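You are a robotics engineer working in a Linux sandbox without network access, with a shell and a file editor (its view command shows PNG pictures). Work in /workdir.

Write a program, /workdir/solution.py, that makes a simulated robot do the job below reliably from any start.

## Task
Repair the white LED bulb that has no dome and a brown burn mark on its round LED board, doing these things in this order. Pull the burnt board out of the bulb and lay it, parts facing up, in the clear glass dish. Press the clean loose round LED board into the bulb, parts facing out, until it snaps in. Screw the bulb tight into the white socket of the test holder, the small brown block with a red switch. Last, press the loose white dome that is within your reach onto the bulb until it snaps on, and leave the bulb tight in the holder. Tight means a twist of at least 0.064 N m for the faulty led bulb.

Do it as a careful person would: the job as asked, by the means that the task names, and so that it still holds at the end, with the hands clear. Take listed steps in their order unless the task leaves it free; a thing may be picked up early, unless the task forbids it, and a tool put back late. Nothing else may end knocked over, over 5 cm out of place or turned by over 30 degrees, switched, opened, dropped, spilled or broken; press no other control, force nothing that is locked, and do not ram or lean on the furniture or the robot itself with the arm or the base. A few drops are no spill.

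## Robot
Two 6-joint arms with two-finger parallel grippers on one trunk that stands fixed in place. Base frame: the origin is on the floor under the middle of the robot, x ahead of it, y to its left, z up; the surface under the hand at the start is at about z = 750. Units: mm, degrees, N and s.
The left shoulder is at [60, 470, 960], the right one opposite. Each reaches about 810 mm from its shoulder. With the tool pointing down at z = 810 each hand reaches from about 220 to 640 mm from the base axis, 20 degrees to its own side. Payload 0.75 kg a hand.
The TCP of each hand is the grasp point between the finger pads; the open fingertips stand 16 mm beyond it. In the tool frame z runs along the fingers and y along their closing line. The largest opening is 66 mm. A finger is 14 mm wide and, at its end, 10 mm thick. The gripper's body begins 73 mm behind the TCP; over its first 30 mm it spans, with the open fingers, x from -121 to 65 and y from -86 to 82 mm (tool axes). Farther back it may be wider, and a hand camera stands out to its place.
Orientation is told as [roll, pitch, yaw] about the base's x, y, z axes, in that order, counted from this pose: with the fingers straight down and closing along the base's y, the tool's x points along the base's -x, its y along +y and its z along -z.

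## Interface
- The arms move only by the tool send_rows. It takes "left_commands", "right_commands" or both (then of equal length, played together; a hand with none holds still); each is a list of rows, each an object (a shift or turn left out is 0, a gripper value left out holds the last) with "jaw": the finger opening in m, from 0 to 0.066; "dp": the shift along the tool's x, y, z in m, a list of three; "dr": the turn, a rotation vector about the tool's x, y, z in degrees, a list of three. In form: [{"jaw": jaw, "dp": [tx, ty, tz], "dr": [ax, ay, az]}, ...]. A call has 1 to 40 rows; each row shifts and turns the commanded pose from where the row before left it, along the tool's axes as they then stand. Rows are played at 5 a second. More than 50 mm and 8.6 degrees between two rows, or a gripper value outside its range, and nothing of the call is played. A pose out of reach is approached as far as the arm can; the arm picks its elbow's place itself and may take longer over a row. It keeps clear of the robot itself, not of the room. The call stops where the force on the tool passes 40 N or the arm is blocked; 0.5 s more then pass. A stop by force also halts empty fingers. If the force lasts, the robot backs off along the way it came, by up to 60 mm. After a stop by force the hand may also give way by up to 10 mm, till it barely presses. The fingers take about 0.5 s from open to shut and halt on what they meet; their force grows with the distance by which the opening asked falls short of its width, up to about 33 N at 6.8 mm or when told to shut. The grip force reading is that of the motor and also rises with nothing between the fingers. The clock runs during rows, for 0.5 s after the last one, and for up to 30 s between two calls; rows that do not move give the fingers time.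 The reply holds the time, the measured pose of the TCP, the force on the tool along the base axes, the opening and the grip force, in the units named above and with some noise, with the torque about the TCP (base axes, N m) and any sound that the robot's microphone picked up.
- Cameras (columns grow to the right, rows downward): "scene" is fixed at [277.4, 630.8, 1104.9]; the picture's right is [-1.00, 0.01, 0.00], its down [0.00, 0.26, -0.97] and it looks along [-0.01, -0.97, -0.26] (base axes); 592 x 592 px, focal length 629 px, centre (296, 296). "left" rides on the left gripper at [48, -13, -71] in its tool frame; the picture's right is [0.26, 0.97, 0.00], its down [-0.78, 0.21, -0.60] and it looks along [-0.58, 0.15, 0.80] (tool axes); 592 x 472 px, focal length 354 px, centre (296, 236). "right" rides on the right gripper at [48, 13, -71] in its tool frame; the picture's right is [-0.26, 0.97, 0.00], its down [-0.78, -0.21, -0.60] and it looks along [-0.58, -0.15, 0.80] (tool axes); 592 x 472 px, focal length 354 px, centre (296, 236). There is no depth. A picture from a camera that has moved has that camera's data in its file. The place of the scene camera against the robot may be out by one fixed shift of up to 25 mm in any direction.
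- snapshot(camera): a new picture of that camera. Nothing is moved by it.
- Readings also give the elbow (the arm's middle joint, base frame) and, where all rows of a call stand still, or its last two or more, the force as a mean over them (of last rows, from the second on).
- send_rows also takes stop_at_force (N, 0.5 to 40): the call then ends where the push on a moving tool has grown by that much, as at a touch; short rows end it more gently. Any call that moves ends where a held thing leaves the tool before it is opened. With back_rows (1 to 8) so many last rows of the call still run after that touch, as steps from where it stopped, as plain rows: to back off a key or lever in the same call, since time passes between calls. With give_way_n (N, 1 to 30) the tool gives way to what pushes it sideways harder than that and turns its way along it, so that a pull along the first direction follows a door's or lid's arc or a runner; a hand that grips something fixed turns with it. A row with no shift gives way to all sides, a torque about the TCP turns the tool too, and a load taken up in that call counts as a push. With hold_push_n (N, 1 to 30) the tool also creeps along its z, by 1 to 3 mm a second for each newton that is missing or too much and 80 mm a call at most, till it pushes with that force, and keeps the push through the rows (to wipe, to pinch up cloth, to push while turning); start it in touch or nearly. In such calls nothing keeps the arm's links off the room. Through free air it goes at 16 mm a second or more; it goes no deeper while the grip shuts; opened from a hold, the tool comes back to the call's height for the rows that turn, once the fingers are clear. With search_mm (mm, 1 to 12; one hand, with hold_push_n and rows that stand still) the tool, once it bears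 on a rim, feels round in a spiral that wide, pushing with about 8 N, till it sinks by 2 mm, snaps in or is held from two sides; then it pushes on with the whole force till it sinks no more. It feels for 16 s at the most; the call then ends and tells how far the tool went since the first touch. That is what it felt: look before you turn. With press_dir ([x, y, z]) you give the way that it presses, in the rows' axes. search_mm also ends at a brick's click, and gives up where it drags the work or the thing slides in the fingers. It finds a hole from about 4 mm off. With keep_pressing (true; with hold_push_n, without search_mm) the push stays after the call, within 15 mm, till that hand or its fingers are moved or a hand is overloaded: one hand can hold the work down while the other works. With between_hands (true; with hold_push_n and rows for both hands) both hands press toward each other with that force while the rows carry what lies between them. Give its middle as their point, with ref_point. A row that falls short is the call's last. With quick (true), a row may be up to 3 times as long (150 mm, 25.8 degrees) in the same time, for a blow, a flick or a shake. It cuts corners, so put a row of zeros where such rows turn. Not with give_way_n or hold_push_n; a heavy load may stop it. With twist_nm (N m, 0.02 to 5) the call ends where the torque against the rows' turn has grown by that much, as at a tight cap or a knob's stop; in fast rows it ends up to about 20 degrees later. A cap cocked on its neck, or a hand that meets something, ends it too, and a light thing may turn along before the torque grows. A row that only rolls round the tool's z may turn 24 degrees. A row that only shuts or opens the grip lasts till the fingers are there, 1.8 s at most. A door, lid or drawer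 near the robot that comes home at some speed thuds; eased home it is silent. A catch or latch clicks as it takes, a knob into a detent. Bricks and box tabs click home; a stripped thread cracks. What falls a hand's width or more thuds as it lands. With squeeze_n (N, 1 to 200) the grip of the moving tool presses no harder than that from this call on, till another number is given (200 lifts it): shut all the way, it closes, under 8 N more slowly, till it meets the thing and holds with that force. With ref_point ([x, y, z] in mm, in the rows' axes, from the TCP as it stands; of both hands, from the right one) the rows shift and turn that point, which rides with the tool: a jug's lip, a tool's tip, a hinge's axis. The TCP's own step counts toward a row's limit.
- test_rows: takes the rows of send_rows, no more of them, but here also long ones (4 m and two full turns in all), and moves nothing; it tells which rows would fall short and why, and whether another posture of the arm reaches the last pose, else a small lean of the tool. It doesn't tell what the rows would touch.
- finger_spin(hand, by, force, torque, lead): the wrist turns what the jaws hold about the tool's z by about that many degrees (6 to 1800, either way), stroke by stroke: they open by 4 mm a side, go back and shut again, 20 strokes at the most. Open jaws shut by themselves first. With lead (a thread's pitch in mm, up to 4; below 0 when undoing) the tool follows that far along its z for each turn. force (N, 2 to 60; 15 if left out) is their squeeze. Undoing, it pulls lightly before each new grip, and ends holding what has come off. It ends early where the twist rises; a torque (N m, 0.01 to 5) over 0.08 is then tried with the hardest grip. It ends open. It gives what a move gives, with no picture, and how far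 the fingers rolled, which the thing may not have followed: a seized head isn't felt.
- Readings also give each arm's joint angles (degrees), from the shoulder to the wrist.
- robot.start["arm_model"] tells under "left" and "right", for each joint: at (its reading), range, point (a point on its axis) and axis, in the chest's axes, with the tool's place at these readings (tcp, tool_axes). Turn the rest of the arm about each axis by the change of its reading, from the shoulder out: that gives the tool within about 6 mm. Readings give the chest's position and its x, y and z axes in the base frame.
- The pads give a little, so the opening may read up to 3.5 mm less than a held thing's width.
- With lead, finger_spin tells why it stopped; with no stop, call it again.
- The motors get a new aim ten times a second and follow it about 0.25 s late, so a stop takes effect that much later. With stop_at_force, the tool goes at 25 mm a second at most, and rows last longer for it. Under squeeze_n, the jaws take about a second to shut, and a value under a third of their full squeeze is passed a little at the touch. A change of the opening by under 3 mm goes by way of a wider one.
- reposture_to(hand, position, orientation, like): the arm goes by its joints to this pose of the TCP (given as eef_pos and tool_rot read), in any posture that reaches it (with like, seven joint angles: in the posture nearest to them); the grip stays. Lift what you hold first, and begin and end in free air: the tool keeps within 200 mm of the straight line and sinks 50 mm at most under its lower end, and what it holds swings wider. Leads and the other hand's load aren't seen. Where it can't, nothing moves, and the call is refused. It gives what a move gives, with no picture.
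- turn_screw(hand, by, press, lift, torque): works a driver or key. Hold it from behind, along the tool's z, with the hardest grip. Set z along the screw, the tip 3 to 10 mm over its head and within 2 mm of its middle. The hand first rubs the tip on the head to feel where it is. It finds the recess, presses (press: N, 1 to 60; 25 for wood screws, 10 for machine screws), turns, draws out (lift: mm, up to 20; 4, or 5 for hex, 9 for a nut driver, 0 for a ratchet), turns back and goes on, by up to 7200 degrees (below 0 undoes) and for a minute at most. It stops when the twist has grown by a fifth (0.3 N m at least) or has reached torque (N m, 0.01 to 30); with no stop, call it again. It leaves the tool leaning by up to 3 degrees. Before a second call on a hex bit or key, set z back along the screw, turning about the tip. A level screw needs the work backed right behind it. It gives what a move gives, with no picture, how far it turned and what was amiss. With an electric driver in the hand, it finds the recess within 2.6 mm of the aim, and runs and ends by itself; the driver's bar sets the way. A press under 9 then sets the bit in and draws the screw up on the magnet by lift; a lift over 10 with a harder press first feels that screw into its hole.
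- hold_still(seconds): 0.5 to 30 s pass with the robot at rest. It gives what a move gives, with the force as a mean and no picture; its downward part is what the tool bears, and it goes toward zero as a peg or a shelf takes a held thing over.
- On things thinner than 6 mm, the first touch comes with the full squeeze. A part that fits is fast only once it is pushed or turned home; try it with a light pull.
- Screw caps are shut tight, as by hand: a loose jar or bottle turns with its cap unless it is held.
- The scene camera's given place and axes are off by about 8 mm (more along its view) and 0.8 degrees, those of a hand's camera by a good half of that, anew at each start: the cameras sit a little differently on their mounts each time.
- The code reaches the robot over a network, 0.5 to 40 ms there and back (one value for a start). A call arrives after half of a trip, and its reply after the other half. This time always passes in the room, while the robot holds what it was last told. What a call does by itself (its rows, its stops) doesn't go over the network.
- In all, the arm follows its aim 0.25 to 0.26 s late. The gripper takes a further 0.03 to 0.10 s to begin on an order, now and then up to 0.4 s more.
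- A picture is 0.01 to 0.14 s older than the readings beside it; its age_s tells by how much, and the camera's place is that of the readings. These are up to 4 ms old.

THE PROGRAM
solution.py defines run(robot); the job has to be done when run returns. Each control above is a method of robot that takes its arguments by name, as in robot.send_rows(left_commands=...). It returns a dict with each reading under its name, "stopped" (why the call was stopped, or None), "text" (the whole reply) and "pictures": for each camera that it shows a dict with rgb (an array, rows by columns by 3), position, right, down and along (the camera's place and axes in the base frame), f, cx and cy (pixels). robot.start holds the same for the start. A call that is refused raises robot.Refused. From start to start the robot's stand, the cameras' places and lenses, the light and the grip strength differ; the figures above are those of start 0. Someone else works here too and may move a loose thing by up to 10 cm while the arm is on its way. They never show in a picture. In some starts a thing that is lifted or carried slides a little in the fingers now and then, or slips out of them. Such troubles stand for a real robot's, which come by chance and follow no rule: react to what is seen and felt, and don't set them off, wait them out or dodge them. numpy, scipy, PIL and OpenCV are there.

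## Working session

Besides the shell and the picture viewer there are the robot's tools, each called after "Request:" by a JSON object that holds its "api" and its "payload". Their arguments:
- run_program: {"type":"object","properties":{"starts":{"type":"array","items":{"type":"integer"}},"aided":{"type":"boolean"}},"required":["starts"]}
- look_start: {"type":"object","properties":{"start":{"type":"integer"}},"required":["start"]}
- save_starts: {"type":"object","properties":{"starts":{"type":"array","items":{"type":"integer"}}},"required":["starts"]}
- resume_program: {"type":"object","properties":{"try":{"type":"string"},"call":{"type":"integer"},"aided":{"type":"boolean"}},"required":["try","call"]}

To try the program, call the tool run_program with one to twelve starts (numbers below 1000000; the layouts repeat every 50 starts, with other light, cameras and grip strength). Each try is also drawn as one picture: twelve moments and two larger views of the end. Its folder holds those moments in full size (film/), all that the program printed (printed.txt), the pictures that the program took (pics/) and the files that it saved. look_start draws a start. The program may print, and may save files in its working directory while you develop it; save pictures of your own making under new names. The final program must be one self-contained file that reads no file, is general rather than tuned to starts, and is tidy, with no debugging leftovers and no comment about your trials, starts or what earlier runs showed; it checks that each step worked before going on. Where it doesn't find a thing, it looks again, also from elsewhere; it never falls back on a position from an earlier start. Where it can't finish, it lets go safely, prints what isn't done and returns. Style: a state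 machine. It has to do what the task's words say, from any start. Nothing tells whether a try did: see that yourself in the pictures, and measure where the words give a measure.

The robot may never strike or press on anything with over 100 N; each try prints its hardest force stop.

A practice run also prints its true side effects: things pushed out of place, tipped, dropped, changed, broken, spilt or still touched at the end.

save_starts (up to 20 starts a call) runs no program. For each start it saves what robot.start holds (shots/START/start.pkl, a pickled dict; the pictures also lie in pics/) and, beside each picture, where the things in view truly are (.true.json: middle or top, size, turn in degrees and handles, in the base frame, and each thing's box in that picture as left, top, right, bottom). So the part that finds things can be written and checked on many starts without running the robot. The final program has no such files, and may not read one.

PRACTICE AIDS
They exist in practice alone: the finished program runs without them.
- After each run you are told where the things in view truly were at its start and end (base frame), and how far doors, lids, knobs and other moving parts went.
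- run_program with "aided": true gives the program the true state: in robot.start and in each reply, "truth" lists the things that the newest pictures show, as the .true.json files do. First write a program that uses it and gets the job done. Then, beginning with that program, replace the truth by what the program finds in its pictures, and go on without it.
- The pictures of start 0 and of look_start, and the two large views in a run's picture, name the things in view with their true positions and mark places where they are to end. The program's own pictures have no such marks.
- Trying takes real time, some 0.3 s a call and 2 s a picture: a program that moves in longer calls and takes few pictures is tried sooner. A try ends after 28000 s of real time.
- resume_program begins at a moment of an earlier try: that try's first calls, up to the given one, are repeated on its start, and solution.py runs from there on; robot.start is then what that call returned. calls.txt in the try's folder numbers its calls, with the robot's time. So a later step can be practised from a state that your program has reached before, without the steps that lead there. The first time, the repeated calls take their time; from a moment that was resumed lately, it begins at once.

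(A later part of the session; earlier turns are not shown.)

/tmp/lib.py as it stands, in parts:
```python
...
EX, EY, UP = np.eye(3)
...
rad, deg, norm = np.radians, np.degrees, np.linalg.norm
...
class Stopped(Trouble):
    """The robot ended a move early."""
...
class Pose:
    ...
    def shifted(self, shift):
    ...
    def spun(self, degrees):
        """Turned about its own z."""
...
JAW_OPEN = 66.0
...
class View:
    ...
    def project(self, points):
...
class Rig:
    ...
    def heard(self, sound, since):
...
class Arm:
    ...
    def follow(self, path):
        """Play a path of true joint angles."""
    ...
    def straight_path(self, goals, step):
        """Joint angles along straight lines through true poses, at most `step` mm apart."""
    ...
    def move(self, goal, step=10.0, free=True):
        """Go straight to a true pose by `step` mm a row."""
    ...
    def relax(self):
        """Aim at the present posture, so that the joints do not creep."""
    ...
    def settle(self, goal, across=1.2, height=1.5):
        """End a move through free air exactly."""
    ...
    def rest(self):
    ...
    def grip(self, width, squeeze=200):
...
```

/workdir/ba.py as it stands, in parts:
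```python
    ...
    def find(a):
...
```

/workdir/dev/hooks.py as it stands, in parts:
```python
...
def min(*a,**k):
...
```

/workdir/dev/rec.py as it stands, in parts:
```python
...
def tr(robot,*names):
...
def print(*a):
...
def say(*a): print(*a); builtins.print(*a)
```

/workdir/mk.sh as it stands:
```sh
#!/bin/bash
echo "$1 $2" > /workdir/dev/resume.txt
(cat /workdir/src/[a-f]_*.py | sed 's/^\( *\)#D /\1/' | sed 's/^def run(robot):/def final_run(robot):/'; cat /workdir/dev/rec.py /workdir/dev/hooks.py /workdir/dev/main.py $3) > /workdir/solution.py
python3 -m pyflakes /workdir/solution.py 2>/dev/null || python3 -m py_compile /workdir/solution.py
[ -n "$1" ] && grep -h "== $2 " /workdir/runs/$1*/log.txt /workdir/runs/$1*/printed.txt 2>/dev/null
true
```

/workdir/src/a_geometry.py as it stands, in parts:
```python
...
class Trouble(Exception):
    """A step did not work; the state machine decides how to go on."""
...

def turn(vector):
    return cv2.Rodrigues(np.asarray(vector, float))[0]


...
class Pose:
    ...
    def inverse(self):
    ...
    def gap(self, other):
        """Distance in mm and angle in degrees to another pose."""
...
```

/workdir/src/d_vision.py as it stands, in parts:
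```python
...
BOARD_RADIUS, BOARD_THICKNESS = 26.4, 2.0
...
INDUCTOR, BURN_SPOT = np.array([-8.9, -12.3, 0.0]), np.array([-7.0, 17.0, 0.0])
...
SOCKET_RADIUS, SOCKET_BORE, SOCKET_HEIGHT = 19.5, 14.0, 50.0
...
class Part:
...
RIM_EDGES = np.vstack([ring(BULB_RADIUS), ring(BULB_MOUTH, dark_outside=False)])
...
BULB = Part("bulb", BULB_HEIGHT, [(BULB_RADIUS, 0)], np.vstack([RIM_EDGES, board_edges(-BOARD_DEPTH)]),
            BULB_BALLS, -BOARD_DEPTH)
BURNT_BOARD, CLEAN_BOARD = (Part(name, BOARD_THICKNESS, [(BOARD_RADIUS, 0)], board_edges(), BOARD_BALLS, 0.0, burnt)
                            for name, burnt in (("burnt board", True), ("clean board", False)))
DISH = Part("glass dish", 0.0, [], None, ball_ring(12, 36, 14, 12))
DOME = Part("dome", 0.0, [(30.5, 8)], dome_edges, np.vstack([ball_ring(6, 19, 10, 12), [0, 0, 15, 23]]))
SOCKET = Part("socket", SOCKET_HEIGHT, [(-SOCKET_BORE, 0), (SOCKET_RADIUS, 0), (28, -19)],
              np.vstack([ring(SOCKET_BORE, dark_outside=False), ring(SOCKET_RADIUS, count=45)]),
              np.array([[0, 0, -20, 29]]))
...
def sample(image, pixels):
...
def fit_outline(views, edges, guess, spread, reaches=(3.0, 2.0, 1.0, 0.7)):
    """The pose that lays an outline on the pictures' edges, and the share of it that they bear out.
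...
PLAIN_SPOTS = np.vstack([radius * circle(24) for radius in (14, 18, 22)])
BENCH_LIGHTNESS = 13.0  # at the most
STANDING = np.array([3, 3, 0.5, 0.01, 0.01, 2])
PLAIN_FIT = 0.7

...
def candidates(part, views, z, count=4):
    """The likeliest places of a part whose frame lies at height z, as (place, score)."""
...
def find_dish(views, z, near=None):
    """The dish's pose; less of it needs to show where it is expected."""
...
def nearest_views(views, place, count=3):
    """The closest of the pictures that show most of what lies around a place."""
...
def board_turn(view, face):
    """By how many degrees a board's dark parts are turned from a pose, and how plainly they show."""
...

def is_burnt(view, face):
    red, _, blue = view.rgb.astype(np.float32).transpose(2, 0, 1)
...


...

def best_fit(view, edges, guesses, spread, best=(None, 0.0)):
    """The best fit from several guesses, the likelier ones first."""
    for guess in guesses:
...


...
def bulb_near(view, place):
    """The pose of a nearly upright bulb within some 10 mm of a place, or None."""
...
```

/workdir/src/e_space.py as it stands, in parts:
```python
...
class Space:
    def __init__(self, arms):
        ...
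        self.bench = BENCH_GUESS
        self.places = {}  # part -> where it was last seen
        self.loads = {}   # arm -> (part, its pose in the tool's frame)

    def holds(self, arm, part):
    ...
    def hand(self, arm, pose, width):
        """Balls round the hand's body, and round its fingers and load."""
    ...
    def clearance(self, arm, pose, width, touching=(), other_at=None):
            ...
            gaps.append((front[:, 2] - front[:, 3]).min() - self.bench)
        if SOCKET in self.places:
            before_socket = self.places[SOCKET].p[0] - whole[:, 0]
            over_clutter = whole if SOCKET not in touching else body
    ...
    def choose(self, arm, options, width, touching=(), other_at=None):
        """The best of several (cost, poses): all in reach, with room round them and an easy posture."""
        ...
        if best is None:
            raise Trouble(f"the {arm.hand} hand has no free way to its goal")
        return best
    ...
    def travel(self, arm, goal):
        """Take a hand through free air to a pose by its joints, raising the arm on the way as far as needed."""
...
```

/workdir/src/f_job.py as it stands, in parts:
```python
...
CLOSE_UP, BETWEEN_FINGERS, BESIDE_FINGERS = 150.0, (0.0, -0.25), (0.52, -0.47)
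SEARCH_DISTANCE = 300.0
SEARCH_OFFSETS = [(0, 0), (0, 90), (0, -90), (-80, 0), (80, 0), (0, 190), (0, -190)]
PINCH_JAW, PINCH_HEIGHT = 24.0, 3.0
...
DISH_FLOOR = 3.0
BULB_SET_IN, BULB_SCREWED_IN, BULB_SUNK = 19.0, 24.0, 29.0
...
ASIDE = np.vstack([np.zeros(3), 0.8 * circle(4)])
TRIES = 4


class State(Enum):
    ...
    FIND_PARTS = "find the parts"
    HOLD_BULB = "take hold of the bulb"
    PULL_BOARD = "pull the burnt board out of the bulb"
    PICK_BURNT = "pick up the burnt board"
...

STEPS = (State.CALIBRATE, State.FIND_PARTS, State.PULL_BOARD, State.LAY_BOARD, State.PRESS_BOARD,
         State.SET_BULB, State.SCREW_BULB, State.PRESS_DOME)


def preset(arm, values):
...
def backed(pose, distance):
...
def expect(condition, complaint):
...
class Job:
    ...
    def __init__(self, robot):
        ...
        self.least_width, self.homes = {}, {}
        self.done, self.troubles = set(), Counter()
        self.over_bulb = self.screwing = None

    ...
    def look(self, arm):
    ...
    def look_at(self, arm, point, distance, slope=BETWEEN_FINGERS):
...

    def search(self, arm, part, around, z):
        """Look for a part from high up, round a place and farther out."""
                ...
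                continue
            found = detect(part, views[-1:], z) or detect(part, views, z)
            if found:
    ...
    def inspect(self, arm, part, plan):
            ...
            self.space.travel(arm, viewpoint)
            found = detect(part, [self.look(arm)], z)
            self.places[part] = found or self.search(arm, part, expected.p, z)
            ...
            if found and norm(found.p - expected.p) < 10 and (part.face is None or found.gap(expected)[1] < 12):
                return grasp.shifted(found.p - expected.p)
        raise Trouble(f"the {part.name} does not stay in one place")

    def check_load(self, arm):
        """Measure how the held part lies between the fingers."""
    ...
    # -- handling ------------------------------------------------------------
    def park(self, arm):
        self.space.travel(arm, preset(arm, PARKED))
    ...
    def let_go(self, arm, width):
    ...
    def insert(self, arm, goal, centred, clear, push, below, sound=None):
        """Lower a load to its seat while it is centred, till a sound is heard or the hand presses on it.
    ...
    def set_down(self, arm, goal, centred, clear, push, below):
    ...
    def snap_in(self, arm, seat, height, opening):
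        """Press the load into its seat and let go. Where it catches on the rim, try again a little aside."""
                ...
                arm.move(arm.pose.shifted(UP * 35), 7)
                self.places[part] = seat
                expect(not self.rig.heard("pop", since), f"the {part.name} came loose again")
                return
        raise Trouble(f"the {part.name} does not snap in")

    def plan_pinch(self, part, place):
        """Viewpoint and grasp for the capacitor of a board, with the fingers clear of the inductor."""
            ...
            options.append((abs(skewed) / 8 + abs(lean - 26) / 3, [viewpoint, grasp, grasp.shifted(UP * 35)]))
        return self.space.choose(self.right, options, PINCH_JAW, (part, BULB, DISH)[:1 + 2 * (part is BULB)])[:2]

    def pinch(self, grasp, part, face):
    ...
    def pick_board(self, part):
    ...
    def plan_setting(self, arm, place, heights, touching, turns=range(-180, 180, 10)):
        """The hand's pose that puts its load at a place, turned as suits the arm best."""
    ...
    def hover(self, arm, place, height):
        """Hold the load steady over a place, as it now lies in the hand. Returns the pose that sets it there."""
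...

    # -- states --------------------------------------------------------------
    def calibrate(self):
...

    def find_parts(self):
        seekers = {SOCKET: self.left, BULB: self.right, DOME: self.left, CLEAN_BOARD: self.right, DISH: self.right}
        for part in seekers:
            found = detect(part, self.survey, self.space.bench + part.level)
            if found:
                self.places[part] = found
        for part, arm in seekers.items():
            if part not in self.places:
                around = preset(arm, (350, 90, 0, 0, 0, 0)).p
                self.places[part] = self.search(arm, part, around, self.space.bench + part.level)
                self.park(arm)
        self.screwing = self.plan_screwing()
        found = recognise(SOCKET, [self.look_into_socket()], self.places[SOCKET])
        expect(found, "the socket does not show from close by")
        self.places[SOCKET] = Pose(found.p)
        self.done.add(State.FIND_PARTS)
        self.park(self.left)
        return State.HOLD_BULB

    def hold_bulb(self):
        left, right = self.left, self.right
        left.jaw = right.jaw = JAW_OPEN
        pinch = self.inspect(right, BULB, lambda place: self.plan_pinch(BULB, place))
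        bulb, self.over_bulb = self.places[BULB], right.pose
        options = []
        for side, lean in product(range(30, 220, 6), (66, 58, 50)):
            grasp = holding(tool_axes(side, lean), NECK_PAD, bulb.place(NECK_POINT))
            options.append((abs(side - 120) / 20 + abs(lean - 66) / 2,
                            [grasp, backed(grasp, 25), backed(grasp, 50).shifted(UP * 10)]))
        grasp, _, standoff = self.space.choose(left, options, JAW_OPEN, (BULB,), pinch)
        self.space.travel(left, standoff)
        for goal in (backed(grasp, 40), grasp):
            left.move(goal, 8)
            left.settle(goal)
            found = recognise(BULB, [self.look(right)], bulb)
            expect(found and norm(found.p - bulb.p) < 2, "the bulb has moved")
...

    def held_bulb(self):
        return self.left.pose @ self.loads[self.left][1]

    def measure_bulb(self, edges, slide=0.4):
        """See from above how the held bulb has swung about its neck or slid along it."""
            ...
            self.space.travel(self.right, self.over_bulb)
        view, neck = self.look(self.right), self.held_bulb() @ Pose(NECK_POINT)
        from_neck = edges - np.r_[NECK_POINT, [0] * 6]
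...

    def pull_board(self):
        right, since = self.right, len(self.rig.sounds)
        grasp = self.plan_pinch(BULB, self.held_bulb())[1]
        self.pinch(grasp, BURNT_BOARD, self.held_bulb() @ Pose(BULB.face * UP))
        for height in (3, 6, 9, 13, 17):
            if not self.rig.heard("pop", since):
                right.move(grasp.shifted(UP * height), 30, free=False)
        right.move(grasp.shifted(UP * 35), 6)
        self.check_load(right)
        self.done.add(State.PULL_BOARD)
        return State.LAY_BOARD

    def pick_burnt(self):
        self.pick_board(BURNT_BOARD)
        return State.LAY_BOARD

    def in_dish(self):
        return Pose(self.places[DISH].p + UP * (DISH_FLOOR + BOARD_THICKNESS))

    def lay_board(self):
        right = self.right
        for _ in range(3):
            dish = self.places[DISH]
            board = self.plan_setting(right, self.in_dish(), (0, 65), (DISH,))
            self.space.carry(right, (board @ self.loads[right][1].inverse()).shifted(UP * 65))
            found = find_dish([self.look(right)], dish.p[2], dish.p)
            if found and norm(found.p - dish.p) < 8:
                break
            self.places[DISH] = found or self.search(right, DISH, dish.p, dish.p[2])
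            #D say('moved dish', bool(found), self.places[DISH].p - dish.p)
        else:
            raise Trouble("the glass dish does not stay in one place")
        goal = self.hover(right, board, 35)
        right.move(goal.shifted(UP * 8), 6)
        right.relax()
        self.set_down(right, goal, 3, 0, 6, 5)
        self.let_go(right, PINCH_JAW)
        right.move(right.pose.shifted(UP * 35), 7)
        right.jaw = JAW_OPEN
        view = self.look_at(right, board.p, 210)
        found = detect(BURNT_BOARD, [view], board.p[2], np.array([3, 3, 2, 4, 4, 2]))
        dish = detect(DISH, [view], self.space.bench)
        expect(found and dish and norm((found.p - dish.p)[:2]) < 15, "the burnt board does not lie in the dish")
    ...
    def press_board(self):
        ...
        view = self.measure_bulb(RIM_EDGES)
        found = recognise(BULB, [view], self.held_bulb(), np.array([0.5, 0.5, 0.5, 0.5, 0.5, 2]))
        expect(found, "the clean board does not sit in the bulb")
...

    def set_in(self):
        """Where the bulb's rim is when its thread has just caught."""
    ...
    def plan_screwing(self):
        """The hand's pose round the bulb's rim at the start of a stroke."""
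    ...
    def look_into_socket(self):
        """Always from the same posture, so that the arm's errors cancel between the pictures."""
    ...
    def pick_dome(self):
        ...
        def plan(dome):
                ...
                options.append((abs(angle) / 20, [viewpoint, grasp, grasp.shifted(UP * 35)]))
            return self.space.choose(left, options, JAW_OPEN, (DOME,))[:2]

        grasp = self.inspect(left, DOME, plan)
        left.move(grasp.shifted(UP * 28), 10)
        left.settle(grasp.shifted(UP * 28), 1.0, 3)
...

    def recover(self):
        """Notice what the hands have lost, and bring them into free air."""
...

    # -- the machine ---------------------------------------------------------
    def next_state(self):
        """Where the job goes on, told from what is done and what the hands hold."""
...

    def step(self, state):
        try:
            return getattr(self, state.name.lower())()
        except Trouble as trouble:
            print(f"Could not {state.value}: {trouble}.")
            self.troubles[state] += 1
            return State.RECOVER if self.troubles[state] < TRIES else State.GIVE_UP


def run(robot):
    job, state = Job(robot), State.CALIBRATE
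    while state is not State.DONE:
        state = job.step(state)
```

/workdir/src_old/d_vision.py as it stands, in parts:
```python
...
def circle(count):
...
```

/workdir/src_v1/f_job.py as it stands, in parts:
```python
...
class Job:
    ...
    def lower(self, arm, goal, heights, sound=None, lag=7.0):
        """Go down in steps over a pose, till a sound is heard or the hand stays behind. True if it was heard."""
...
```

```bash
cd /workdir; python3 - <<'E'
p='src/d_vision.py'; s=open(p).read()
a=s.index('def is_burnt'); b=s.index('def best_fit')
s=s[:a]+'''def burn_mark(view, face):
    """How much browner a board is round the burn's spot than a clean one can be."""
    red, _, blue = view.rgb.astype(np.float32).transpose(2, 0, 1)
    warmth = (red - blue) / (red + blue + 10)
    around, plain = (sample(warmth, view.project(face.place(spots)))
                     for spots in (BURN_SPOT + 4.2 * circle(16), PLAIN_SPOTS))
    return np.nanmean(np.r_[around, 0]) - np.nanpercentile(np.r_[plain, 0], 75) - 0.018


def recognise(part, views, guess, spread=STANDING, expected=True):
    """The exact pose of a part that lies near a guess, or None if the pictures show something else.

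    Where the part is `expected`, its marks need not show as plainly.
    """
    views = nearest_views(views, guess.p)
    if not views:
        return None
    pose, support = fit_outline(views, part.edges, guess, spread)
    if part.face is not None:
        face = pose @ Pose(part.face * UP)
        angle, plainness = max((board_turn(view, face) for view in views), key=lambda found: found[1])
        if plainness < (0.04 if expected else 0.1):
            return None
        pose, support = fit_outline(views, part.edges, pose.spun(angle), spread, (2.0, 1.0, 0.7))
        burn = max(burn_mark(view, pose) for view in views)
        if part.burnt not in (None, burn > 0) and abs(burn) > 0.03 * expected:
            return None
    return pose if support > 0.6 else None


def detect(part, views, z, places, spread=STANDING):
    """The pose of an upright part whose frame lies at height z, or None. `places` tells what was seen where."""
    last = places.get(part)
    if part is DISH:
        return find_dish(views, z, last and last.p)
    for place, score in candidates(part, views, z):
        taken = any(norm(place - pose.p) < 12 for other, pose in places.items() if other not in (part, DISH))
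        if score > 0.2 and not taken:
            pose = recognise(part, views, Pose(place), spread, last is not None and norm(place - last.p) < 12)
            if pose:
                return pose
    return None


'''+s[b:]
open(p,'w').write(s)
p='src/f_job.py'; s=open(p).read()
s=s.replace("found = detect(part, views[-1:], z) or detect(part, views, z)","found = detect(part, views[-1:], z, self.places) or detect(part, views, z, self.places)")
s=s.replace("found = detect(part, [self.look(arm)], z)","found = detect(part, [self.look(arm)], z, self.places)")
s=s.replace("found = detect(part, self.survey, self.space.bench + part.level)","found = detect(part, self.survey, self.space.bench + part.level, self.places)")
s=s.replace("found = find_dish([self.look(right)], dish.p[2], dish.p)","found = detect(DISH, [self.look(right)], dish.p[2], self.places)")
s=s.replace("found = detect(BURNT_BOARD, [view], board.p[2], np.array([3, 3, 2, 4, 4, 2]))","found = detect(BURNT_BOARD, [view], board.p[2], self.places, np.array([3, 3, 2, 4, 4, 2]))")
s=s.replace("dish = detect(DISH, [view], self.space.bench)","dish = detect(DISH, [view], self.space.bench, self.places)")
s=s.replace("np.array([0.5, 0.5, 0.5, 0.5, 0.5, 2]))","np.array([0.5, 0.5, 0.5, 0.5, 0.5, 2]), False)")
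open(p,'w').write(s)
E
cat > dev/x1.py <<'E'
def drop(job,arm,goal,frac):
    robot=job.rig.robot; part=job.loads[arm][0]; start=arm.pose; level=max(start.p[2],goal.p[2])
    path=arm.straight_path([p.shifted(UP*(level-p.p[2])) for p in (start,goal)]+[goal],18)
    n=max(1,int(len(path)*frac)); arm.follow(path[:n]); h=arm.pose.p.copy()
    arm.jaw=min(66,arm.width+8); arm.follow(path[n:n+4] or path[-1:]); arm.grip(0)
    say('dropped',part.name,'at',h); raise Stopped('lost')
def experiment(job,robot):
    import random
    frac=random.uniform(.1,.9); ca=job.space.carry; st=State[open('/workdir/dev/resume.txt').read().split()[1]]
    def carry(arm,goal):
        job.space.carry=ca; drop(job,arm,goal,frac)
    job.space.carry=carry
    job.step(st); job.step(State.RECOVER)
    for a in (job.left,job.right): job.look(a)
    say(os.getcwd(),frac,tr(robot,'faulty led bulb','faulty led board','new led board','bulb diffuser'))
E
./mk.sh 051_start54 LAY_BOARD dev/x1.py; grep "== " runs/051_start54/log.txt | tr '\n' ' '
```

```text
== LAY_BOARD call 105 t=115.0
== CALIBRATE call 0 t=0.0 == FIND_PARTS call 65 t=53.7 == HOLD_BULB call 70 t=83.9 == PULL_BOARD call 90 t=102.5 == LAY_BOARD call 105 t=115.0 == PICK_CLEAN call 129 t=140.0 == PRESS_BOARD call 146 t=154.6 == SET_BULB call 171 t=178.2 == SCREW_BULB call 193 t=202.2 == PICK_DOME call 279 t=303.7 == PRESS_DOME call 298 t=320.9 
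```

Request:
{"api": "resume_program", "payload": {"try": "051_start54", "call": 105, "aided": true}}

```text
start 54: the program ran to its end; ended at 128 s after 13 calls; force stops 0; side effects: bulb is still touched; bulb board was dropped, not set down; bulb board was not pressed home; picture: runs/054_start54/film.png
truly, at the start (base frame, mm): faulty led bulb middle [370.0, 50.0, 786.0], turned -90.0 degrees; faulty led board middle [370.0, 50.0, 827.0], turned -90.0 degrees; glass dish middle [370.0, -150.0, 763.0], turned -90.0 degrees; bulb test holder middle [547.0, 219.0, 775.0], turned -90.0 degrees; bulb diffuser middle [360.0, 170.0, 768.0], turned -90.0 degrees; bulb test switch middle [546.0, 186.0, 778.0], turned to -12.0 degrees (shut -12.0, open 12.0); new led board middle [350.0, -50.0, 757.0], turned -90.0 degrees; bulb test holder cord middle [541.0, 329.0, 767.0]; hot air wand middle [624.0, 260.0, 780.0], turned 90.0 degrees; bulb test holder plug middle [565.0, 402.0, 781.0], turned 0.0 degrees; green hook clip middle [539.0, 5.0, 753.0], turned 99.0 degrees; black crocodile clip middle [523.0, -39.0, 754.0], turned 176.0 degrees; usb lead socket middle [577.0, 24.0, 754.0], turned 95.0 degrees; yellow hook clip middle [551.0, 7.0, 753.0], turned 96.0 degrees; red hook clip middle [565.0, -4.0, 753.0], turned 103.0 degrees; red lead plug middle [587.0, -5.0, 754.0], turned 104.0 degrees
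truly, at the end (base frame, mm): faulty led bulb middle [370.0, 50.0, 788.0], turned -90.0 degrees; faulty led board middle [367.0, -8.0, 758.0], turned -93.0 degrees; glass dish middle [370.0, -150.0, 763.0], turned -90.0 degrees; bulb test holder middle [547.0, 219.0, 775.0], turned -90.0 degrees; bulb diffuser middle [360.0, 170.0, 768.0], turned -90.0 degrees; new led board middle [350.0, -50.0, 757.0], turned -90.0 degrees; green hook clip middle [539.0, 5.0, 753.0], turned 99.0 degrees; black crocodile clip middle [523.0, -39.0, 754.0], turned 176.0 degrees; yellow hook clip middle [551.0, 7.0, 753.0], turned 96.0 degrees; usb lead socket middle [577.0, 24.0, 754.0], turned 95.0 degrees; red hook clip middle [565.0, -4.0, 753.0], turned 103.0 degrees; bulb test switch middle [546.0, 186.0, 778.0], turned to -12.0 degrees (shut -12.0, open 12.0); hot air wand middle [624.0, 260.0, 780.0], turned 90.0 degrees; bulb test holder cord middle [541.0, 329.0, 767.0]; green hook clip lead middle [621.0, -150.0, 752.0]; yellow hook clip lead middle [625.0, -147.0, 752.0]
truly, parts that move: bulb test switch turns from -12 (shut) to 12 (open) degrees: -12 at the start, -12 to -12 on the way, -12 at the end
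dropped burnt board at [358.3 -21.9 873.5]
Could not lay the burnt board in the dish: lost.
The burnt board has slipped out of the right hand.
/workdir/runs/054_start54 0.3392865687465031 faubulb=[370.0, 50.0, 788.0] t2 y-90.0 fauboard=[367.0, -8.0, 758.0] t2 y-93.0 newboard=[350.0, -50.0, 757.0] t0 y-90.0 buldiffuser=[360.0, 170.0, 768.0] t0 y-90.0
sounds ['pop', 'thud'] reseats 0
```

```bash
cd /workdir; ./mk.sh 051_start54 SET_BULB dev/x1.py
```

```text
== SET_BULB call 171 t=178.2
```

Request:
{"api": "resume_program", "payload": {"try": "051_start54", "call": 171, "aided": true}}

```text
start 54: the program ran to its end; ended at 190 s after 12 calls; force stops 0; side effects: bulb is still touched; picture: runs/055_start54/film.png
truly, at the start (base frame, mm): faulty led bulb middle [370.0, 50.0, 786.0], turned -90.0 degrees; faulty led board middle [370.0, 50.0, 827.0], turned -90.0 degrees; glass dish middle [370.0, -150.0, 763.0], turned -90.0 degrees; bulb test holder middle [547.0, 219.0, 775.0], turned -90.0 degrees; bulb diffuser middle [360.0, 170.0, 768.0], turned -90.0 degrees; bulb test switch middle [546.0, 186.0, 778.0], turned to -12.0 degrees (shut -12.0, open 12.0); new led board middle [350.0, -50.0, 757.0], turned -90.0 degrees; bulb test holder cord middle [541.0, 329.0, 767.0]; hot air wand middle [624.0, 260.0, 780.0], turned 90.0 degrees; bulb test holder plug middle [565.0, 402.0, 781.0], turned 0.0 degrees; green hook clip middle [539.0, 5.0, 753.0], turned 99.0 degrees; black crocodile clip middle [523.0, -39.0, 754.0], turned 176.0 degrees; usb lead socket middle [577.0, 24.0, 754.0], turned 95.0 degrees; yellow hook clip middle [551.0, 7.0, 753.0], turned 96.0 degrees; red hook clip middle [565.0, -4.0, 753.0], turned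 103.0 degrees; red lead plug middle [587.0, -5.0, 754.0], turned 104.0 degrees
truly, at the end (base frame, mm): faulty led bulb middle [435.0, 117.0, 881.0], turned -63.0 degrees; faulty led board middle [372.0, -148.0, 761.0], turned -89.0 degrees; glass dish middle [370.0, -150.0, 763.0], turned -90.0 degrees; bulb test holder middle [547.0, 219.0, 775.0], turned -90.0 degrees; new led board middle [445.0, 109.0, 923.0], turned -70.0 degrees; bulb diffuser middle [360.0, 170.0, 768.0], turned -90.0 degrees; bulb test switch middle [546.0, 186.0, 778.0], turned to -12.0 degrees (shut -12.0, open 12.0); green hook clip middle [539.0, 5.0, 753.0], turned 99.0 degrees; usb lead socket middle [577.0, 24.0, 754.0], turned 95.0 degrees; yellow hook clip middle [551.0, 7.0, 753.0], turned 96.0 degrees; black crocodile clip middle [523.0, -39.0, 754.0], turned 176.0 degrees; red hook clip middle [565.0, -4.0, 753.0], turned 103.0 degrees; red lead plug middle [587.0, -5.0, 754.0], turned 104.0 degrees; hot air wand middle [624.0, 260.0, 780.0], turned 90.0 degrees; bulb test holder cord middle [541.0, 329.0, 767.0]; bulb test holder plug middle [565.0, 402.0, 781.0], turned 0.0 degrees
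truly, parts that move: bulb test switch turns from -12 (shut) to 12 (open) degrees: -12 at the start, -12 to -12 on the way, -12 at the end
dropped bulb at [399.   78.3 856.8]
Could not set the bulb in the socket: lost.
/workdir/runs/055_start54 0.2665973028205173 faubulb=[435.0, 117.0, 881.0] t9 y-63.0 fauboard=[372.0, -148.0, 761.0] t0 y-89.0 newboard=[445.0, 109.0, 923.0] t9 y-70.0 buldiffuser=[360.0, 170.0, 768.0] t0 y-90.0
sounds ['pop', 'snap'] reseats 0
```

```bash
cd /workdir; ./mk.sh 051_start54 PRESS_DOME dev/x1.py
```

```text
== PRESS_DOME call 298 t=320.9
```

Request:
{"api": "resume_program", "payload": {"try": "051_start54", "call": 298, "aided": true}}

```text
start 54: the program ran to its end; ended at 335 s after 14 calls; force stops 0; side effects: none; picture: runs/056_start54/film.png
truly, at the start (base frame, mm): faulty led bulb middle [370.0, 50.0, 786.0], turned -90.0 degrees; faulty led board middle [370.0, 50.0, 827.0], turned -90.0 degrees; glass dish middle [370.0, -150.0, 763.0], turned -90.0 degrees; bulb test holder middle [547.0, 219.0, 775.0], turned -90.0 degrees; bulb diffuser middle [360.0, 170.0, 768.0], turned -90.0 degrees; bulb test switch middle [546.0, 186.0, 778.0], turned to -12.0 degrees (shut -12.0, open 12.0); new led board middle [350.0, -50.0, 757.0], turned -90.0 degrees; bulb test holder cord middle [541.0, 329.0, 767.0]; hot air wand middle [624.0, 260.0, 780.0], turned 90.0 degrees; bulb test holder plug middle [565.0, 402.0, 781.0], turned 0.0 degrees; green hook clip middle [539.0, 5.0, 753.0], turned 99.0 degrees; black crocodile clip middle [523.0, -39.0, 754.0], turned 176.0 degrees; usb lead socket middle [577.0, 24.0, 754.0], turned 95.0 degrees; yellow hook clip middle [551.0, 7.0, 753.0], turned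 96.0 degrees; red hook clip middle [565.0, -4.0, 753.0], turned 103.0 degrees; red lead plug middle [587.0, -5.0, 754.0], turned 104.0 degrees
truly, at the end (base frame, mm): faulty led bulb middle [547.0, 250.0, 812.0], turned 171.0 degrees; faulty led board middle [372.0, -148.0, 761.0], turned -89.0 degrees; glass dish middle [370.0, -150.0, 763.0], turned -90.0 degrees; bulb test holder middle [547.0, 219.0, 775.0], turned -90.0 degrees; bulb diffuser middle [388.0, 185.0, 768.0], turned -90.0 degrees; new led board middle [547.0, 250.0, 854.0], turned 172.0 degrees; bulb test holder cord middle [541.0, 329.0, 767.0]; bulb test holder plug middle [565.0, 402.0, 781.0], turned 0.0 degrees; driver chip middle [533.0, -470.0, 751.0], turned -50.0 degrees; red probe lead middle [555.0, -488.0, 753.0]; red tester clip middle [584.0, -348.0, 755.0], turned -98.0 degrees; black probe lead middle [596.0, -381.0, 754.0]; bulb test switch middle [546.0, 186.0, 778.0], turned to -12.0 degrees (shut -12.0, open 12.0); red probe plug middle [595.0, -376.0, 754.0], turned -98.0 degrees; tweezers middle [529.0, -578.0, 755.0], turned 76.0 degrees; black tester clip middle [596.0, -291.0, 755.0], turned -56.0 degrees
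truly, parts that move: bulb test switch turns from -12 (shut) to 12 (open) degrees: -12 at the start, -12 to -12 on the way, -12 at the end; white cupboard door turns from 0 (shut) to 100 (open) degrees: 0 at the start, 0 to 0 on the way, 0 at the end
dropped dome at [388.4 182.3 887.8]
Could not press the dome onto the bulb: lost.
The dome has slipped out of the left hand.
/workdir/runs/056_start54 0.4377745726192157 faubulb=[547.0, 250.0, 812.0] t0 y171.0 fauboard=[372.0, -148.0, 761.0] t0 y-89.0 newboard=[547.0, 250.0, 854.0] t0 y172.0 buldiffuser=[388.0, 185.0, 768.0] t0 y-90.0
sounds ['pop', 'snap', 'thud'] reseats 0
```

```bash
cd /workdir; for r in 045_start1 046_start42 048_start22 048_start19 051_start56 051_start62; do echo $r; grep -h "^==\|  load" runs/$r/log.txt | awk '/^==/{s=$2;next}{print "   ",s,$0}' | sed 's/  */ /g' | awk '{print}' | cut -c1-90; done
```

```text
045_start1
 PULL_BOARD load [-0. -1.4 0.3] [-0. -0.2 0. ] w 6.6 sup 0.71
 LAY_BOARD load [-0.2 0.3 0.2] [ 0.2 -0.3 -0. ] w 6.8 sup 0.84
 PICK_CLEAN load [-0.4 1.2 0. ] [ 0. 0.1 -0. ] w 7.3 sup 1.0
 PRESS_BOARD load [ 0. 0.2 -0.1] [-0. 0. 0.] w 7.3 sup 0.87
 PICK_DOME load [-0. 0.3 -0.3] [ 0. -0. -0.] w 55.8 sup 0.97
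 PRESS_DOME load [ 1. 0.1 -4. ] [-0.1 0.9 -0.3] w 55.1 sup 0.85
 PRESS_DOME load [-0. -0. -0.3] [ 0. -0. -0.] w 55.1 sup 0.87
046_start42
 PULL_BOARD load [-0.1 -0.4 0.3] [ 0.2 -0. 0. ] w 7.2 sup 0.78
 LAY_BOARD load [-0.1 0.6 -0.2] [ 0.2 -0.1 0. ] w 6.9 sup 0.98
 PICK_CLEAN load [0.5 0.5 0.3] [ 0.1 -0. 0. ] w 6.9 sup 1.0
 PRESS_BOARD load [-0.2 1.3 -4.5] [ 2.8 -0.4 3.2] w 7.0 sup 0.87
 PRESS_BOARD load [0.1 0.1 0. ] [ 0. -0.1 0.1] w 7.0 sup 0.72
 PICK_DOME load [ 0. -0.3 -0.1] [-0. -0. -0.1] w 56.0 sup 0.83
 PRESS_DOME load [ 0. 0.1 -5.9] [ 0.8 -0.9 -0.1] w 55.0 sup 0.76
 PRESS_DOME load [ 0. 0. -0.] [ 0. -0. 0.] w 55.0 sup 0.76
048_start22
 PULL_BOARD load [ 0.2 -1.1 1.2] [ 0. -0.1 0. ] w 7.1 sup 0.74
 LAY_BOARD load [-0. 0. -0.] [ 0.2 -0.1 -0. ] w 7.1 sup 0.85
 PICK_CLEAN load [-0.6 -0.3 0.3] [ 0.3 -0.1 -0. ] w 7.0 sup 1.0
 PRESS_BOARD load [0. 0. 0.1] [ 0. 0.1 -0. ] w 7.0 sup 0.83
 PRESS_BOARD2 load [-0.3 3.6 2.3] [10. 1.5 -0.2] w 7.0 sup 0.84
 PRESS_BOARD2 load [-0. -0.3 0.3] [-0. -0. 0.] w 7.0 sup 0.71
048_start19
 PULL_BOARD load [ 0.9 -0.5 0.3] [ 0.1 0.2 -0.6] w 6.7 sup 0.72
 LAY_BOARD load [ 0.1 0. -0.1] [ 0.1 -0.1 -0.2] w 6.7 sup 0.89
 PICK_CLEAN load [0.2 0.5 0.3] [ 0. -0. -0.] w 6.8 sup 1.0
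 PRESS_BOARD load [0. 0.1 0. ] [ 0.1 -0. -0.1] w 6.8 sup 0.89
 PRESS_BOARD2 load [-0.2 0.6 1.2] [ 4.8 -0.4 -0. ] w 6.9 sup 0.76
 PRESS_BOARD2 load [ 0.6 2.3 -2.2] [ 1.7 -1. -0. ] w 6.9 sup 0.76
 PRESS_BOARD2 load [-0.7 -1.2 2.8] [-1.2 2.5 0. ] w 6.9 sup 0.84
051_start56
 PULL_BOARD load [ 0. 0.4 -0.5] [ 0.2 0.1 -0.3] w 6.5 sup 0.83
 LAY_BOARD load [ 0.1 0. -0. ] [ 0.1 -0. -0.1] w 6.5 sup 0.97
 PICK_CLEAN load [0.6 0.1 0.1] [ 0.1 -0.3 0.5] w 6.6 sup 1.0
 PRESS_BOARD load [ 0. 0.1 -0.1] [-0. 0.1 -0. ] w 6.6 sup 0.96
 PICK_DOME load [ 1.2 -1.3 0.3] [-3.5 -8.3 0.3] w 55.8 sup 0.92
 PRESS_DOME load [ 0. 0.1 -0.1] [-0. -0. 0.] w 55.8 sup 0.64
051_start62
 PULL_BOARD load [-0.3 -0.3 0.1] [0. 0.1 0. ] w 7.1 sup 1.0
 LAY_BOARD load [ 0.1 0.2 -0.2] [ 0.1 -0. 0. ] w 7.1 sup 1.0
 PICK_CLEAN load [-0.4 1. -0.1] [ 0.1 0.1 -0. ] w 6.8 sup 1.0
 PRESS_BOARD load [ 0.1 0.3 -0.3] [0.1 0.1 0. ] w 6.8 sup 0.84
 PICK_DOME load [ 0.4 -0.4 -0.5] [ 0. -0. -0.1] w 55.9 sup 0.79
 PRESS_DOME load [ 0.7 0.4 -0.2] [ 5.5 -5.7 0.5] w 55.9 sup 0.74
 PRESS_DOME load [-0.2 0.2 0.1] [ 0. -0. -0.] w 55.9 sup 0.67
```

```bash
cd /workdir; python3 - <<'E'
def edit(p,pairs):
    s=open(p).read()
    for a,b in pairs:
        assert s.count(a)==1,(s.count(a),a)
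        s=s.replace(a,b)
    open(p,'w').write(s)
def between(p,a,b,new):
    s=open(p).read(); i=s.index(a); j=s.index(b,i) if b else len(s); open(p,'w').write(s[:i]+new+s[j:])
edit('src/a_geometry.py',[('''def turn(vector):''','''class NoRoom(Trouble):
    """A hand has no free way to its goal."""


def turn(vector):''')])
s=open('src/e_space.py').read()
s=s.replace('raise Trouble(f"the {arm.hand} hand has no free way','raise NoRoom(f"the {arm.hand} hand has no free way')
open('src/e_space.py','w').write(s)
edit('src/e_space.py',[('''        self.places = {}  #''','''        self.socket_x = None
        self.places = {}  #'''),
('''        if SOCKET in self.places:
            before_socket = self.places[SOCKET].p[0] - whole[:, 0]''','''        if self.socket_x is not None:
            before_socket = self.socket_x - whole[:, 0]''')])
edit('src/d_vision.py',[('''        taken = any(norm(place - pose.p) < 12 for other, pose in places.items() if other not in (part, DISH))
        if score > 0.2 and not taken:
''','''        if score > 0.2 and not (twin and norm(place - twin.p) < 12):
'''),('''    last = places.get(part)
''','''    last, twin = places.get(part), places.get(TWINS.get(part))
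'''),
('''DISH = Part("glass dish"''','''TWINS = {BURNT_BOARD: CLEAN_BOARD, CLEAN_BOARD: BURNT_BOARD}
DISH = Part("glass dish"'''),
('''STANDING = np.array([3, 3, 0.5, 0.01, 0.01, 2])
''','''STANDING, LANDED = np.array([3, 3, 0.5, 0.01, 0.01, 2]), np.array([3, 3, 3, 5, 5, 2])
''')])
J='src/f_job.py'
edit(J,[('TRIES = 4\n','ELBOW_ROOM = 120.0\nTRIES = 6\n'),
('''    HOLD_BULB = "take hold of the bulb"
''','''    FIND_SOCKET = "measure where the socket is"
    HOLD_BULB = "take hold of the bulb"
    MOVE_BULB = "move the bulb out of the other hand's way"
'''),
('''STEPS = (State.CALIBRATE, State.FIND_PARTS, State.PULL_BOARD, State.LAY_BOARD, State.PRESS_BOARD,
         State.SET_BULB, State.SCREW_BULB, State.PRESS_DOME)
''','''STEPS = (State.CALIBRATE, State.FIND_PARTS, State.FIND_SOCKET, State.PULL_BOARD, State.LAY_BOARD,
         State.PRESS_BOARD, State.SET_BULB, State.SCREW_BULB, State.PRESS_DOME)
BESIDE_BULB = (State.PICK_BURNT, State.LAY_BOARD, State.PICK_CLEAN)
AT_HOLDER = (State.SET_BULB, State.RESEAT_BULB, State.SCREW_BULB, State.PRESS_DOME)
'''),
('''        self.done, self.troubles = set(), Counter()
''','''        self.astray = {BURNT_BOARD}  # parts that may lie tilted or on something else
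        self.done, self.visits = set(), Counter()
''')])
between(J,'    def search(self','    def check_load','''    def find(self, part, views):
        """A part at the height where it was last seen or on the bench, or None."""
        levels = [self.space.bench + part.level]
        if part in self.places and self.places[part].p[2] > levels[0] + 10:
            levels.insert(0, self.places[part].p[2])
        spread = LANDED if part in self.astray else STANDING
        return next(filter(None, (detect(part, views, z, self.places, spread) for z in levels)), None)

    def search(self, arm, part, around):
        """Look for a part from high up, round a place and farther out."""
        views, slope = [], BESIDE_FINGERS if arm in self.loads else BETWEEN_FINGERS
        for x, y in SEARCH_OFFSETS:
            with suppress(NoRoom):
                views.append(self.look_at(arm, around + [x, y, 0], SEARCH_DISTANCE, slope))
                found = self.find(part, views[-1:]) or self.find(part, views)
                if found:
                    #D say('searched', part.name, len(views), found.p - around, round(found.tilt))
                    return found
        raise Trouble(f"the {part.name} is not to be seen")

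    def inspect(self, arm, part, plan):
        """Look at a part from close by till it is where it is expected. `plan` gives (viewpoint, grasp)."""
        if part in self.astray:
            self.places[part] = self.search(arm, part, self.places[part].p)
        from_afar = None
        for _ in range(5):
            expected = self.places[part]
            viewpoint, grasp = plan(expected)
            self.space.travel(arm, viewpoint)
            close = self.find(part, [self.look(arm)]) or from_afar
            found = self.places[part] = close or self.search(arm, part, expected.p)
            if norm(found.p - expected.p) < 10 and (part.face is None or found.gap(expected)[1] < 12):
                if close:
                    return found @ expected.inverse() @ grasp if part.face else grasp.shifted(found.p - expected.p)
                from_afar = found
        raise Trouble(f"the {part.name} does not stay in one place")

'''.replace("return found @ expected.inverse() @ grasp if part.face else grasp.shifted(found.p - expected.p)","return grasp.shifted(found.p - expected.p)"))
edit(J,[('''                self.places[part] = seat
                expect(not self.rig.heard("pop", since), f"the {part.name} came loose again")
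''','''                self.places[part] = seat
                self.astray.add(part)
                expect(not self.rig.heard("pop", since), f"the {part.name} came loose again")
'''),
('''        return self.space.choose(self.right, options, PINCH_JAW, (part, BULB, DISH)[:1 + 2 * (part is BULB)])[:2]
''','''        beneath = [other for other in (BULB, DISH) if norm((self.where(other).p - place.p)[:2]) < 25]
        return self.space.choose(self.right, options, PINCH_JAW, (part, *beneath))[:2]
'''),
('''    def park(self, arm):''','''    def where(self, part):
        held = (arm.pose @ in_hand for arm, (load, in_hand) in self.loads.items() if load is part)
        return next(held, None) or self.places[part]

    def park(self, arm):'''),
('''    def held_bulb(self):
        return self.left.pose @ self.loads[self.left][1]

''','''    def move_bulb(self):
        self.park(self.right)
        self.stand_on_bench(self.left, 25)
        self.homes[BULB] = self.where(BULB)
        self.over_bulb = self.plan_pinch(BULB, self.where(BULB))[0]
        return self.next_state()

'''),
('''    # -- states ----''','''    def stand_on_bench(self, arm, away=0):
        """Set the load down with room round it, near where it came from but at least `away` mm from here."""
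        part = self.loads[arm][0]
        home, here = np.r_[self.homes[part].p[:2], self.space.bench + part.level], self.where(part).p
        others = [self.where(other).p for other in {BULB, *self.places} - {part}]

        def cost(spot):
            return norm(spot - home) + 2 * max(0, ELBOW_ROOM - min(norm((spot - p)[:2]) for p in others))

        spots = [home + [x, y, 0] for x, y in product(range(-90, 91, 30), repeat=2)]
        for spot in sorted((spot for spot in spots if norm(spot - here) >= away), key=cost):
            with suppress(NoRoom):
                goal = self.plan_setting(arm, Pose(spot), (0, 30), (part,)) @ self.loads[arm][1].inverse()
                self.space.carry(arm, goal.shifted(UP * 30))
                arm.move(goal.shifted(UP * 12), 6)
                arm.relax()
                return self.set_down(arm, goal, 3, 0, 2.5 if part is BULB else 6, 5)
        raise Trouble(f"there is no place to put the {part.name}")

    def put_away(self, arm):
        part = self.loads[arm][0]
        if self.where(part).p[2] > self.space.bench + part.level + 8:
            self.stand_on_bench(arm)
        self.let_go(arm, min(arm.width + 25, JAW_OPEN))

    def withdraw(self, arm):
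        if arm.jaw == 0:
            arm.grip(min(arm.width + 16, JAW_OPEN))
        if arm.pose.p[2] < self.space.bench + 150:
            arm.move(backed(arm.pose, 45), 8)
        self.park(arm)

    # -- states ----''')])
between(J,'    def find_parts(self','    def hold_bulb','''    def find_parts(self):
        seekers = {SOCKET: self.left, BULB: self.right, DOME: self.left, CLEAN_BOARD: self.right, DISH: self.right}
        for part in seekers:
            found = self.find(part, self.survey)
            if found:
                self.places[part] = found
        for part, arm in seekers.items():
            if part not in self.places:
                around = preset(arm, (350, 90, self.space.bench + part.level, 0, 0, 0)).p
                self.places[part] = self.search(arm, part, around)
                self.park(arm)
            self.space.socket_x = self.places[SOCKET].p[0]
        self.done.add(State.FIND_PARTS)
        return State.FIND_SOCKET

    def find_socket(self):
        """Measure the socket, or the bulb in it, from where the hand will turn the bulb."""
        left, part = self.left, BULB if State.SET_BULB in self.done else SOCKET
        if left in self.loads:
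            self.put_away(left)
            self.withdraw(left)
        self.screwing = self.plan_screwing()
        view = self.look_into_socket()
        found = bulb_near(view, self.set_in()) if part is BULB else recognise(SOCKET, [view], self.places[SOCKET])
        if not found:
            self.places[part] = self.search(left, part, self.places[part].p)
            self.places[SOCKET] = Pose(np.r_[self.places[part].p[:2], self.space.bench + SOCKET_HEIGHT])
            return State.FIND_SOCKET
        self.places[part] = Pose(found.p)
        self.done.add(State.FIND_SOCKET)
        if part is SOCKET:
            self.park(left)
        return self.next_state()

''')
between(J,'    def pull_board','    def set_in(self','''    def pull_board(self):
        right, since = self.right, len(self.rig.sounds)
        self.measure_bulb(BULB.edges)
        bulb = self.where(BULB)
        grasp = self.plan_pinch(BULB, bulb)[1]
        self.pinch(grasp, BURNT_BOARD, bulb @ Pose(BULB.face * UP))
        for height in (3, 6, 9, 13, 17):
            if not self.rig.heard("pop", since):
                right.move(grasp.shifted(UP * height), 30, free=False)
        right.move(grasp.shifted(UP * 35), 6)
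        self.check_load(right)
        self.done.add(State.PULL_BOARD)
        return State.LAY_BOARD

    def pick_burnt(self):
        self.pick_board(BURNT_BOARD)
        return State.LAY_BOARD

    def lay_board(self):
        right, dish = self.right, self.places[DISH]
        board = self.plan_setting(right, Pose(dish.p + UP * (DISH_FLOOR + BOARD_THICKNESS)), (0, 65), (DISH,))
        above = (board @ self.loads[right][1].inverse()).shifted(UP * 65)
        self.space.carry(right, above)
        self.places[DISH] = self.find(DISH, [self.look(right)]) or self.search(right, DISH, dish.p)
        if norm(self.places[DISH].p - dish.p) > 8:
            return State.LAY_BOARD
        if right.pose.gap(above)[0] > 30:
            self.space.carry(right, above)
        goal = self.hover(right, board, 35)
        right.move(goal.shifted(UP * 8), 6)
        right.relax()
        self.set_down(right, goal, 3, 0, 6, 5)
        self.let_go(right, PINCH_JAW)
        right.move(right.pose.shifted(UP * 35), 7)
        right.jaw = JAW_OPEN
        view = self.look_at(right, board.p, 210)
        for part in (BURNT_BOARD, DISH):
            self.places[part] = self.find(part, [view]) or self.search(right, part, board.p)
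        board, dish = self.places[BURNT_BOARD], self.places[DISH]
        expect(norm((board.p - dish.p)[:2]) < 15 and board.tilt < 15, "the burnt board does not lie in the dish")
        self.done.add(State.LAY_BOARD)
        return self.next_state()

    def pick_clean(self):
        self.measure_bulb(RIM_EDGES)
        self.pick_board(CLEAN_BOARD)
        return State.PRESS_BOARD

    def press_board(self):
        right = self.right
        seat = self.plan_setting(right, self.where(BULB) @ Pose(BULB.face * UP), (0, 30), (BULB,))
        self.space.carry(right, (seat @ self.loads[right][1].inverse()).shifted(UP * 25))
        self.snap_in(right, seat, 10, PINCH_JAW)
        view, bulb = self.measure_bulb(RIM_EDGES), self.where(BULB)
        found = recognise(BULB, [view], bulb, np.array([0.5, 0.5, 0.5, 0.5, 0.5, 2]))
        expect(found, "the clean board does not sit in the bulb")
        self.loads[self.left] = (BULB, self.left.pose.inverse() @ bulb.spun(found.yaw - bulb.yaw))
        del self.places[CLEAN_BOARD]
        self.done.add(State.PRESS_BOARD)
        self.park(right)
        return State.SET_BULB

    def set_bulb(self):
        left = self.left
        left.move(left.pose.shifted(UP * 30), 6)
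        bulb = self.plan_setting(left, Pose(self.set_in()), (0, BULB_SET_IN + 30), (SOCKET,))
        goal = bulb @ self.loads[left][1].inverse()
        self.space.carry(left, goal.shifted(UP * (BULB_SET_IN + 20)))
        left.move(goal.shifted(UP * (BULB_SET_IN + 8)), 8)
        left.settle(goal.shifted(UP * (BULB_SET_IN + 8)), 1.5, 2.5)
        self.set_down(left, goal, 0.8, BULB_SET_IN - 2, 2.5, 14)
        #D print('  depth', goal.p[2] - left.pose.p[2], tr(self.rig.robot, 'faulty led bulb'))
        expect(-13 < left.pose.p[2] - goal.p[2] < 9, "the bulb does not come to rest in the socket")
        self.let_go(left, JAW_OPEN)
        self.done.add(State.SET_BULB)
        self.astray.add(BULB)
        left.move(backed(left.pose, 55), 8)
        return State.SCREW_BULB

''')
edit(J,[('''        grasp = self.inspect(left, DOME, plan)
''','''        grasp = self.inspect(left, DOME, plan)
'''),
('''            return self.space.choose(left, options, JAW_OPEN, (DOME,))[:2]
''','''            beneath = (BULB, SOCKET) if norm(dome.p - bulb.p) < 25 else ()
            return self.space.choose(left, options, JAW_OPEN, (DOME, *beneath))[:2]
''')])
between(J,'    def recover(self','    # -- the machine','''    def note_slip(self, arm):
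        """Guess where a lost load has landed: on the bench, or on what it was to be put on."""
        part, in_hand = self.loads.pop(arm)
        print(f"The {part.name} has slipped out of the {arm.hand} hand.")
        point, seat = arm.pose.place(in_hand.p), self.set_in() if part is BULB else self.where(BULB).p
        on_seat = norm((point - seat)[:2]) < 20
        self.places[part] = Pose(np.r_[point[:2], seat[2] if on_seat else self.space.bench + part.level])
        self.astray.add(part)
        if part is BULB and on_seat:
            self.done.add(State.SET_BULB)

    def recover(self):
        """Notice what the hands have lost, put down what is to be gripped anew, and get into free air."""
        if self.rig.heard("pop", 0):
            self.done.add(State.PULL_BOARD)
        for arm in (self.right, self.left):
            arm.rest()
            if arm in self.loads and arm.width < self.least_width[arm]:
                self.note_slip(arm)
            if self.space.holds(arm, BULB) and State.SET_BULB in self.done:
                self.let_go(arm, JAW_OPEN)
            elif self.space.holds(arm, BURNT_BOARD) and State.PULL_BOARD not in self.done:
                self.let_go(arm, PINCH_JAW)
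            elif arm in self.loads and (arm is self.right or State.PRESS_BOARD in self.done):
                arm.move(arm.pose.shifted(UP * 30), 6)
                if self.loads[arm][0] in (CLEAN_BOARD, DOME):
                    self.put_away(arm)
            if arm not in self.loads:
                self.withdraw(arm)
        return self.next_state()

    def give_up(self):
        for arm in (self.right, self.left):
            with suppress(Trouble):
                if arm in self.loads:
                    self.put_away(arm)
                self.withdraw(arm)
        for state in STEPS:
            if state not in self.done:
                print(f"Not done: {state.value}.")
        return State.DONE

''')
between(J,'    def step(self','\n\ndef run','''    def step(self, state):
        self.visits[state] += 1
        if self.visits[state] > TRIES * (3 if state is State.RECOVER else 1):
            return State.GIVE_UP
        try:
            return getattr(self, state.name.lower())()
        except (Trouble, np.linalg.LinAlgError, cv2.error) as trouble:
            print(f"Could not {state.value}: {trouble}.")
            if state in AT_HOLDER:
                self.done.discard(State.FIND_SOCKET)
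            crowded = isinstance(trouble, NoRoom) and state in BESIDE_BULB and self.space.holds(self.left, BULB)
            return State.MOVE_BULB if crowded else State.RECOVER
''')
s=open(J).read(); s=s.replace('self.held_bulb()','self.where(BULB)'); open(J,'w').write(s)
E
./mk.sh; grep -h "  dome" runs/051*/log.txt runs/049*/log.txt | tr '\n' ' '; sed -n '/def hold_bulb/,/def pull_board/p' src/f_job.py
```

```text
  dome [0.5 0.7 0.6] 0.92   dome [0.9 0.1 0.7] 0.78   dome [0.7 0.6 0.9] 0.93   dome [ 0.9 -0.2  0.5] 0.8   dome [ 0.6 -0.2  0.7] 0.81   dome [0.1 0.5 0.6] 0.64   dome [0.1 0.  0.6] 0.76   dome [0.  0.6 0.5] 0.98   dome [0.7 0.  0.7] 0.82   dome [0.7 0.1 0.8] 0.98   dome [-0.2 -0.1  0.1] 0.71   dome [0.5 0.3 0.8] 0.78     def hold_bulb(self):
        left, right = self.left, self.right
        left.jaw = right.jaw = JAW_OPEN
        pinch = self.inspect(right, BULB, lambda place: self.plan_pinch(BULB, place))
        bulb, self.over_bulb = self.places[BULB], right.pose
        options = []
        for side, lean in product(range(30, 220, 6), (66, 58, 50)):
            grasp = holding(tool_axes(side, lean), NECK_PAD, bulb.place(NECK_POINT))
            options.append((abs(side - 120) / 20 + abs(lean - 66) / 2,
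                            [grasp, backed(grasp, 25), backed(grasp, 50).shifted(UP * 10)]))
        grasp, _, standoff = self.space.choose(left, options, JAW_OPEN, (BULB,), pinch)
        self.space.travel(left, standoff)
        for goal in (backed(grasp, 40), grasp):
            left.move(goal, 8)
            left.settle(goal)
            found = recognise(BULB, [self.look(right)], bulb)
            expect(found and norm(found.p - bulb.p) < 2, "the bulb has moved")
        self.take(left, BULB, bulb, (NECK_WIDTH - 4, NECK_WIDTH + 4))
        left.relax()
        self.measure_bulb(BULB.edges, 2.0)
        return self.next_state()

    def move_bulb(self):
        self.park(self.right)
        self.stand_on_bench(self.left, 25)
        self.homes[BULB] = self.where(BULB)
        self.over_bulb = self.plan_pinch(BULB, self.where(BULB))[0]
        return self.next_state()

    def measure_bulb(self, edges, slide=0.4):
        """See from above how the held bulb has swung about its neck or slid along it."""
        self.right.jaw = JAW_OPEN
        if self.right.pose.gap(self.over_bulb)[0] > 15:
            self.space.travel(self.right, self.over_bulb)
        view, neck = self.look(self.right), self.where(BULB) @ Pose(NECK_POINT)
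        from_neck = edges - np.r_[NECK_POINT, [0] * 6]
        steady = fit_outline([view], from_neck, neck, np.r_[[slide] * 3, 3, 3, 3])
        slid = (neck.shifted(UP * height) for height in (0, 3, -3, 6))
        found, support = best_fit(view, from_neck, slid, np.array([1, 1, 2, 3, 3, 3]), steady)
        found = found @ Pose(-NECK_POINT)
        #D free, fs = fit_outline([view], edges, found, np.array([2, 2, 2, 4, 4, 3]))
        #D print('  bulb', found.p, deg(found.R[:2, 2]), 'sup %.2f' % support, 'free', free.p - found.p, deg(free.R[:2, 2]), 'before', deg(neck.R[:2, 2]), tr(self.rig.robot, 'faulty led bulb'))
        expect(support > 0.5 and found.tilt < 10, "the bulb does not stand upright in the hand")
        self.loads[self.left] = (BULB, self.left.pose.inverse() @ found)
        return view

    def pull_board(self):
```

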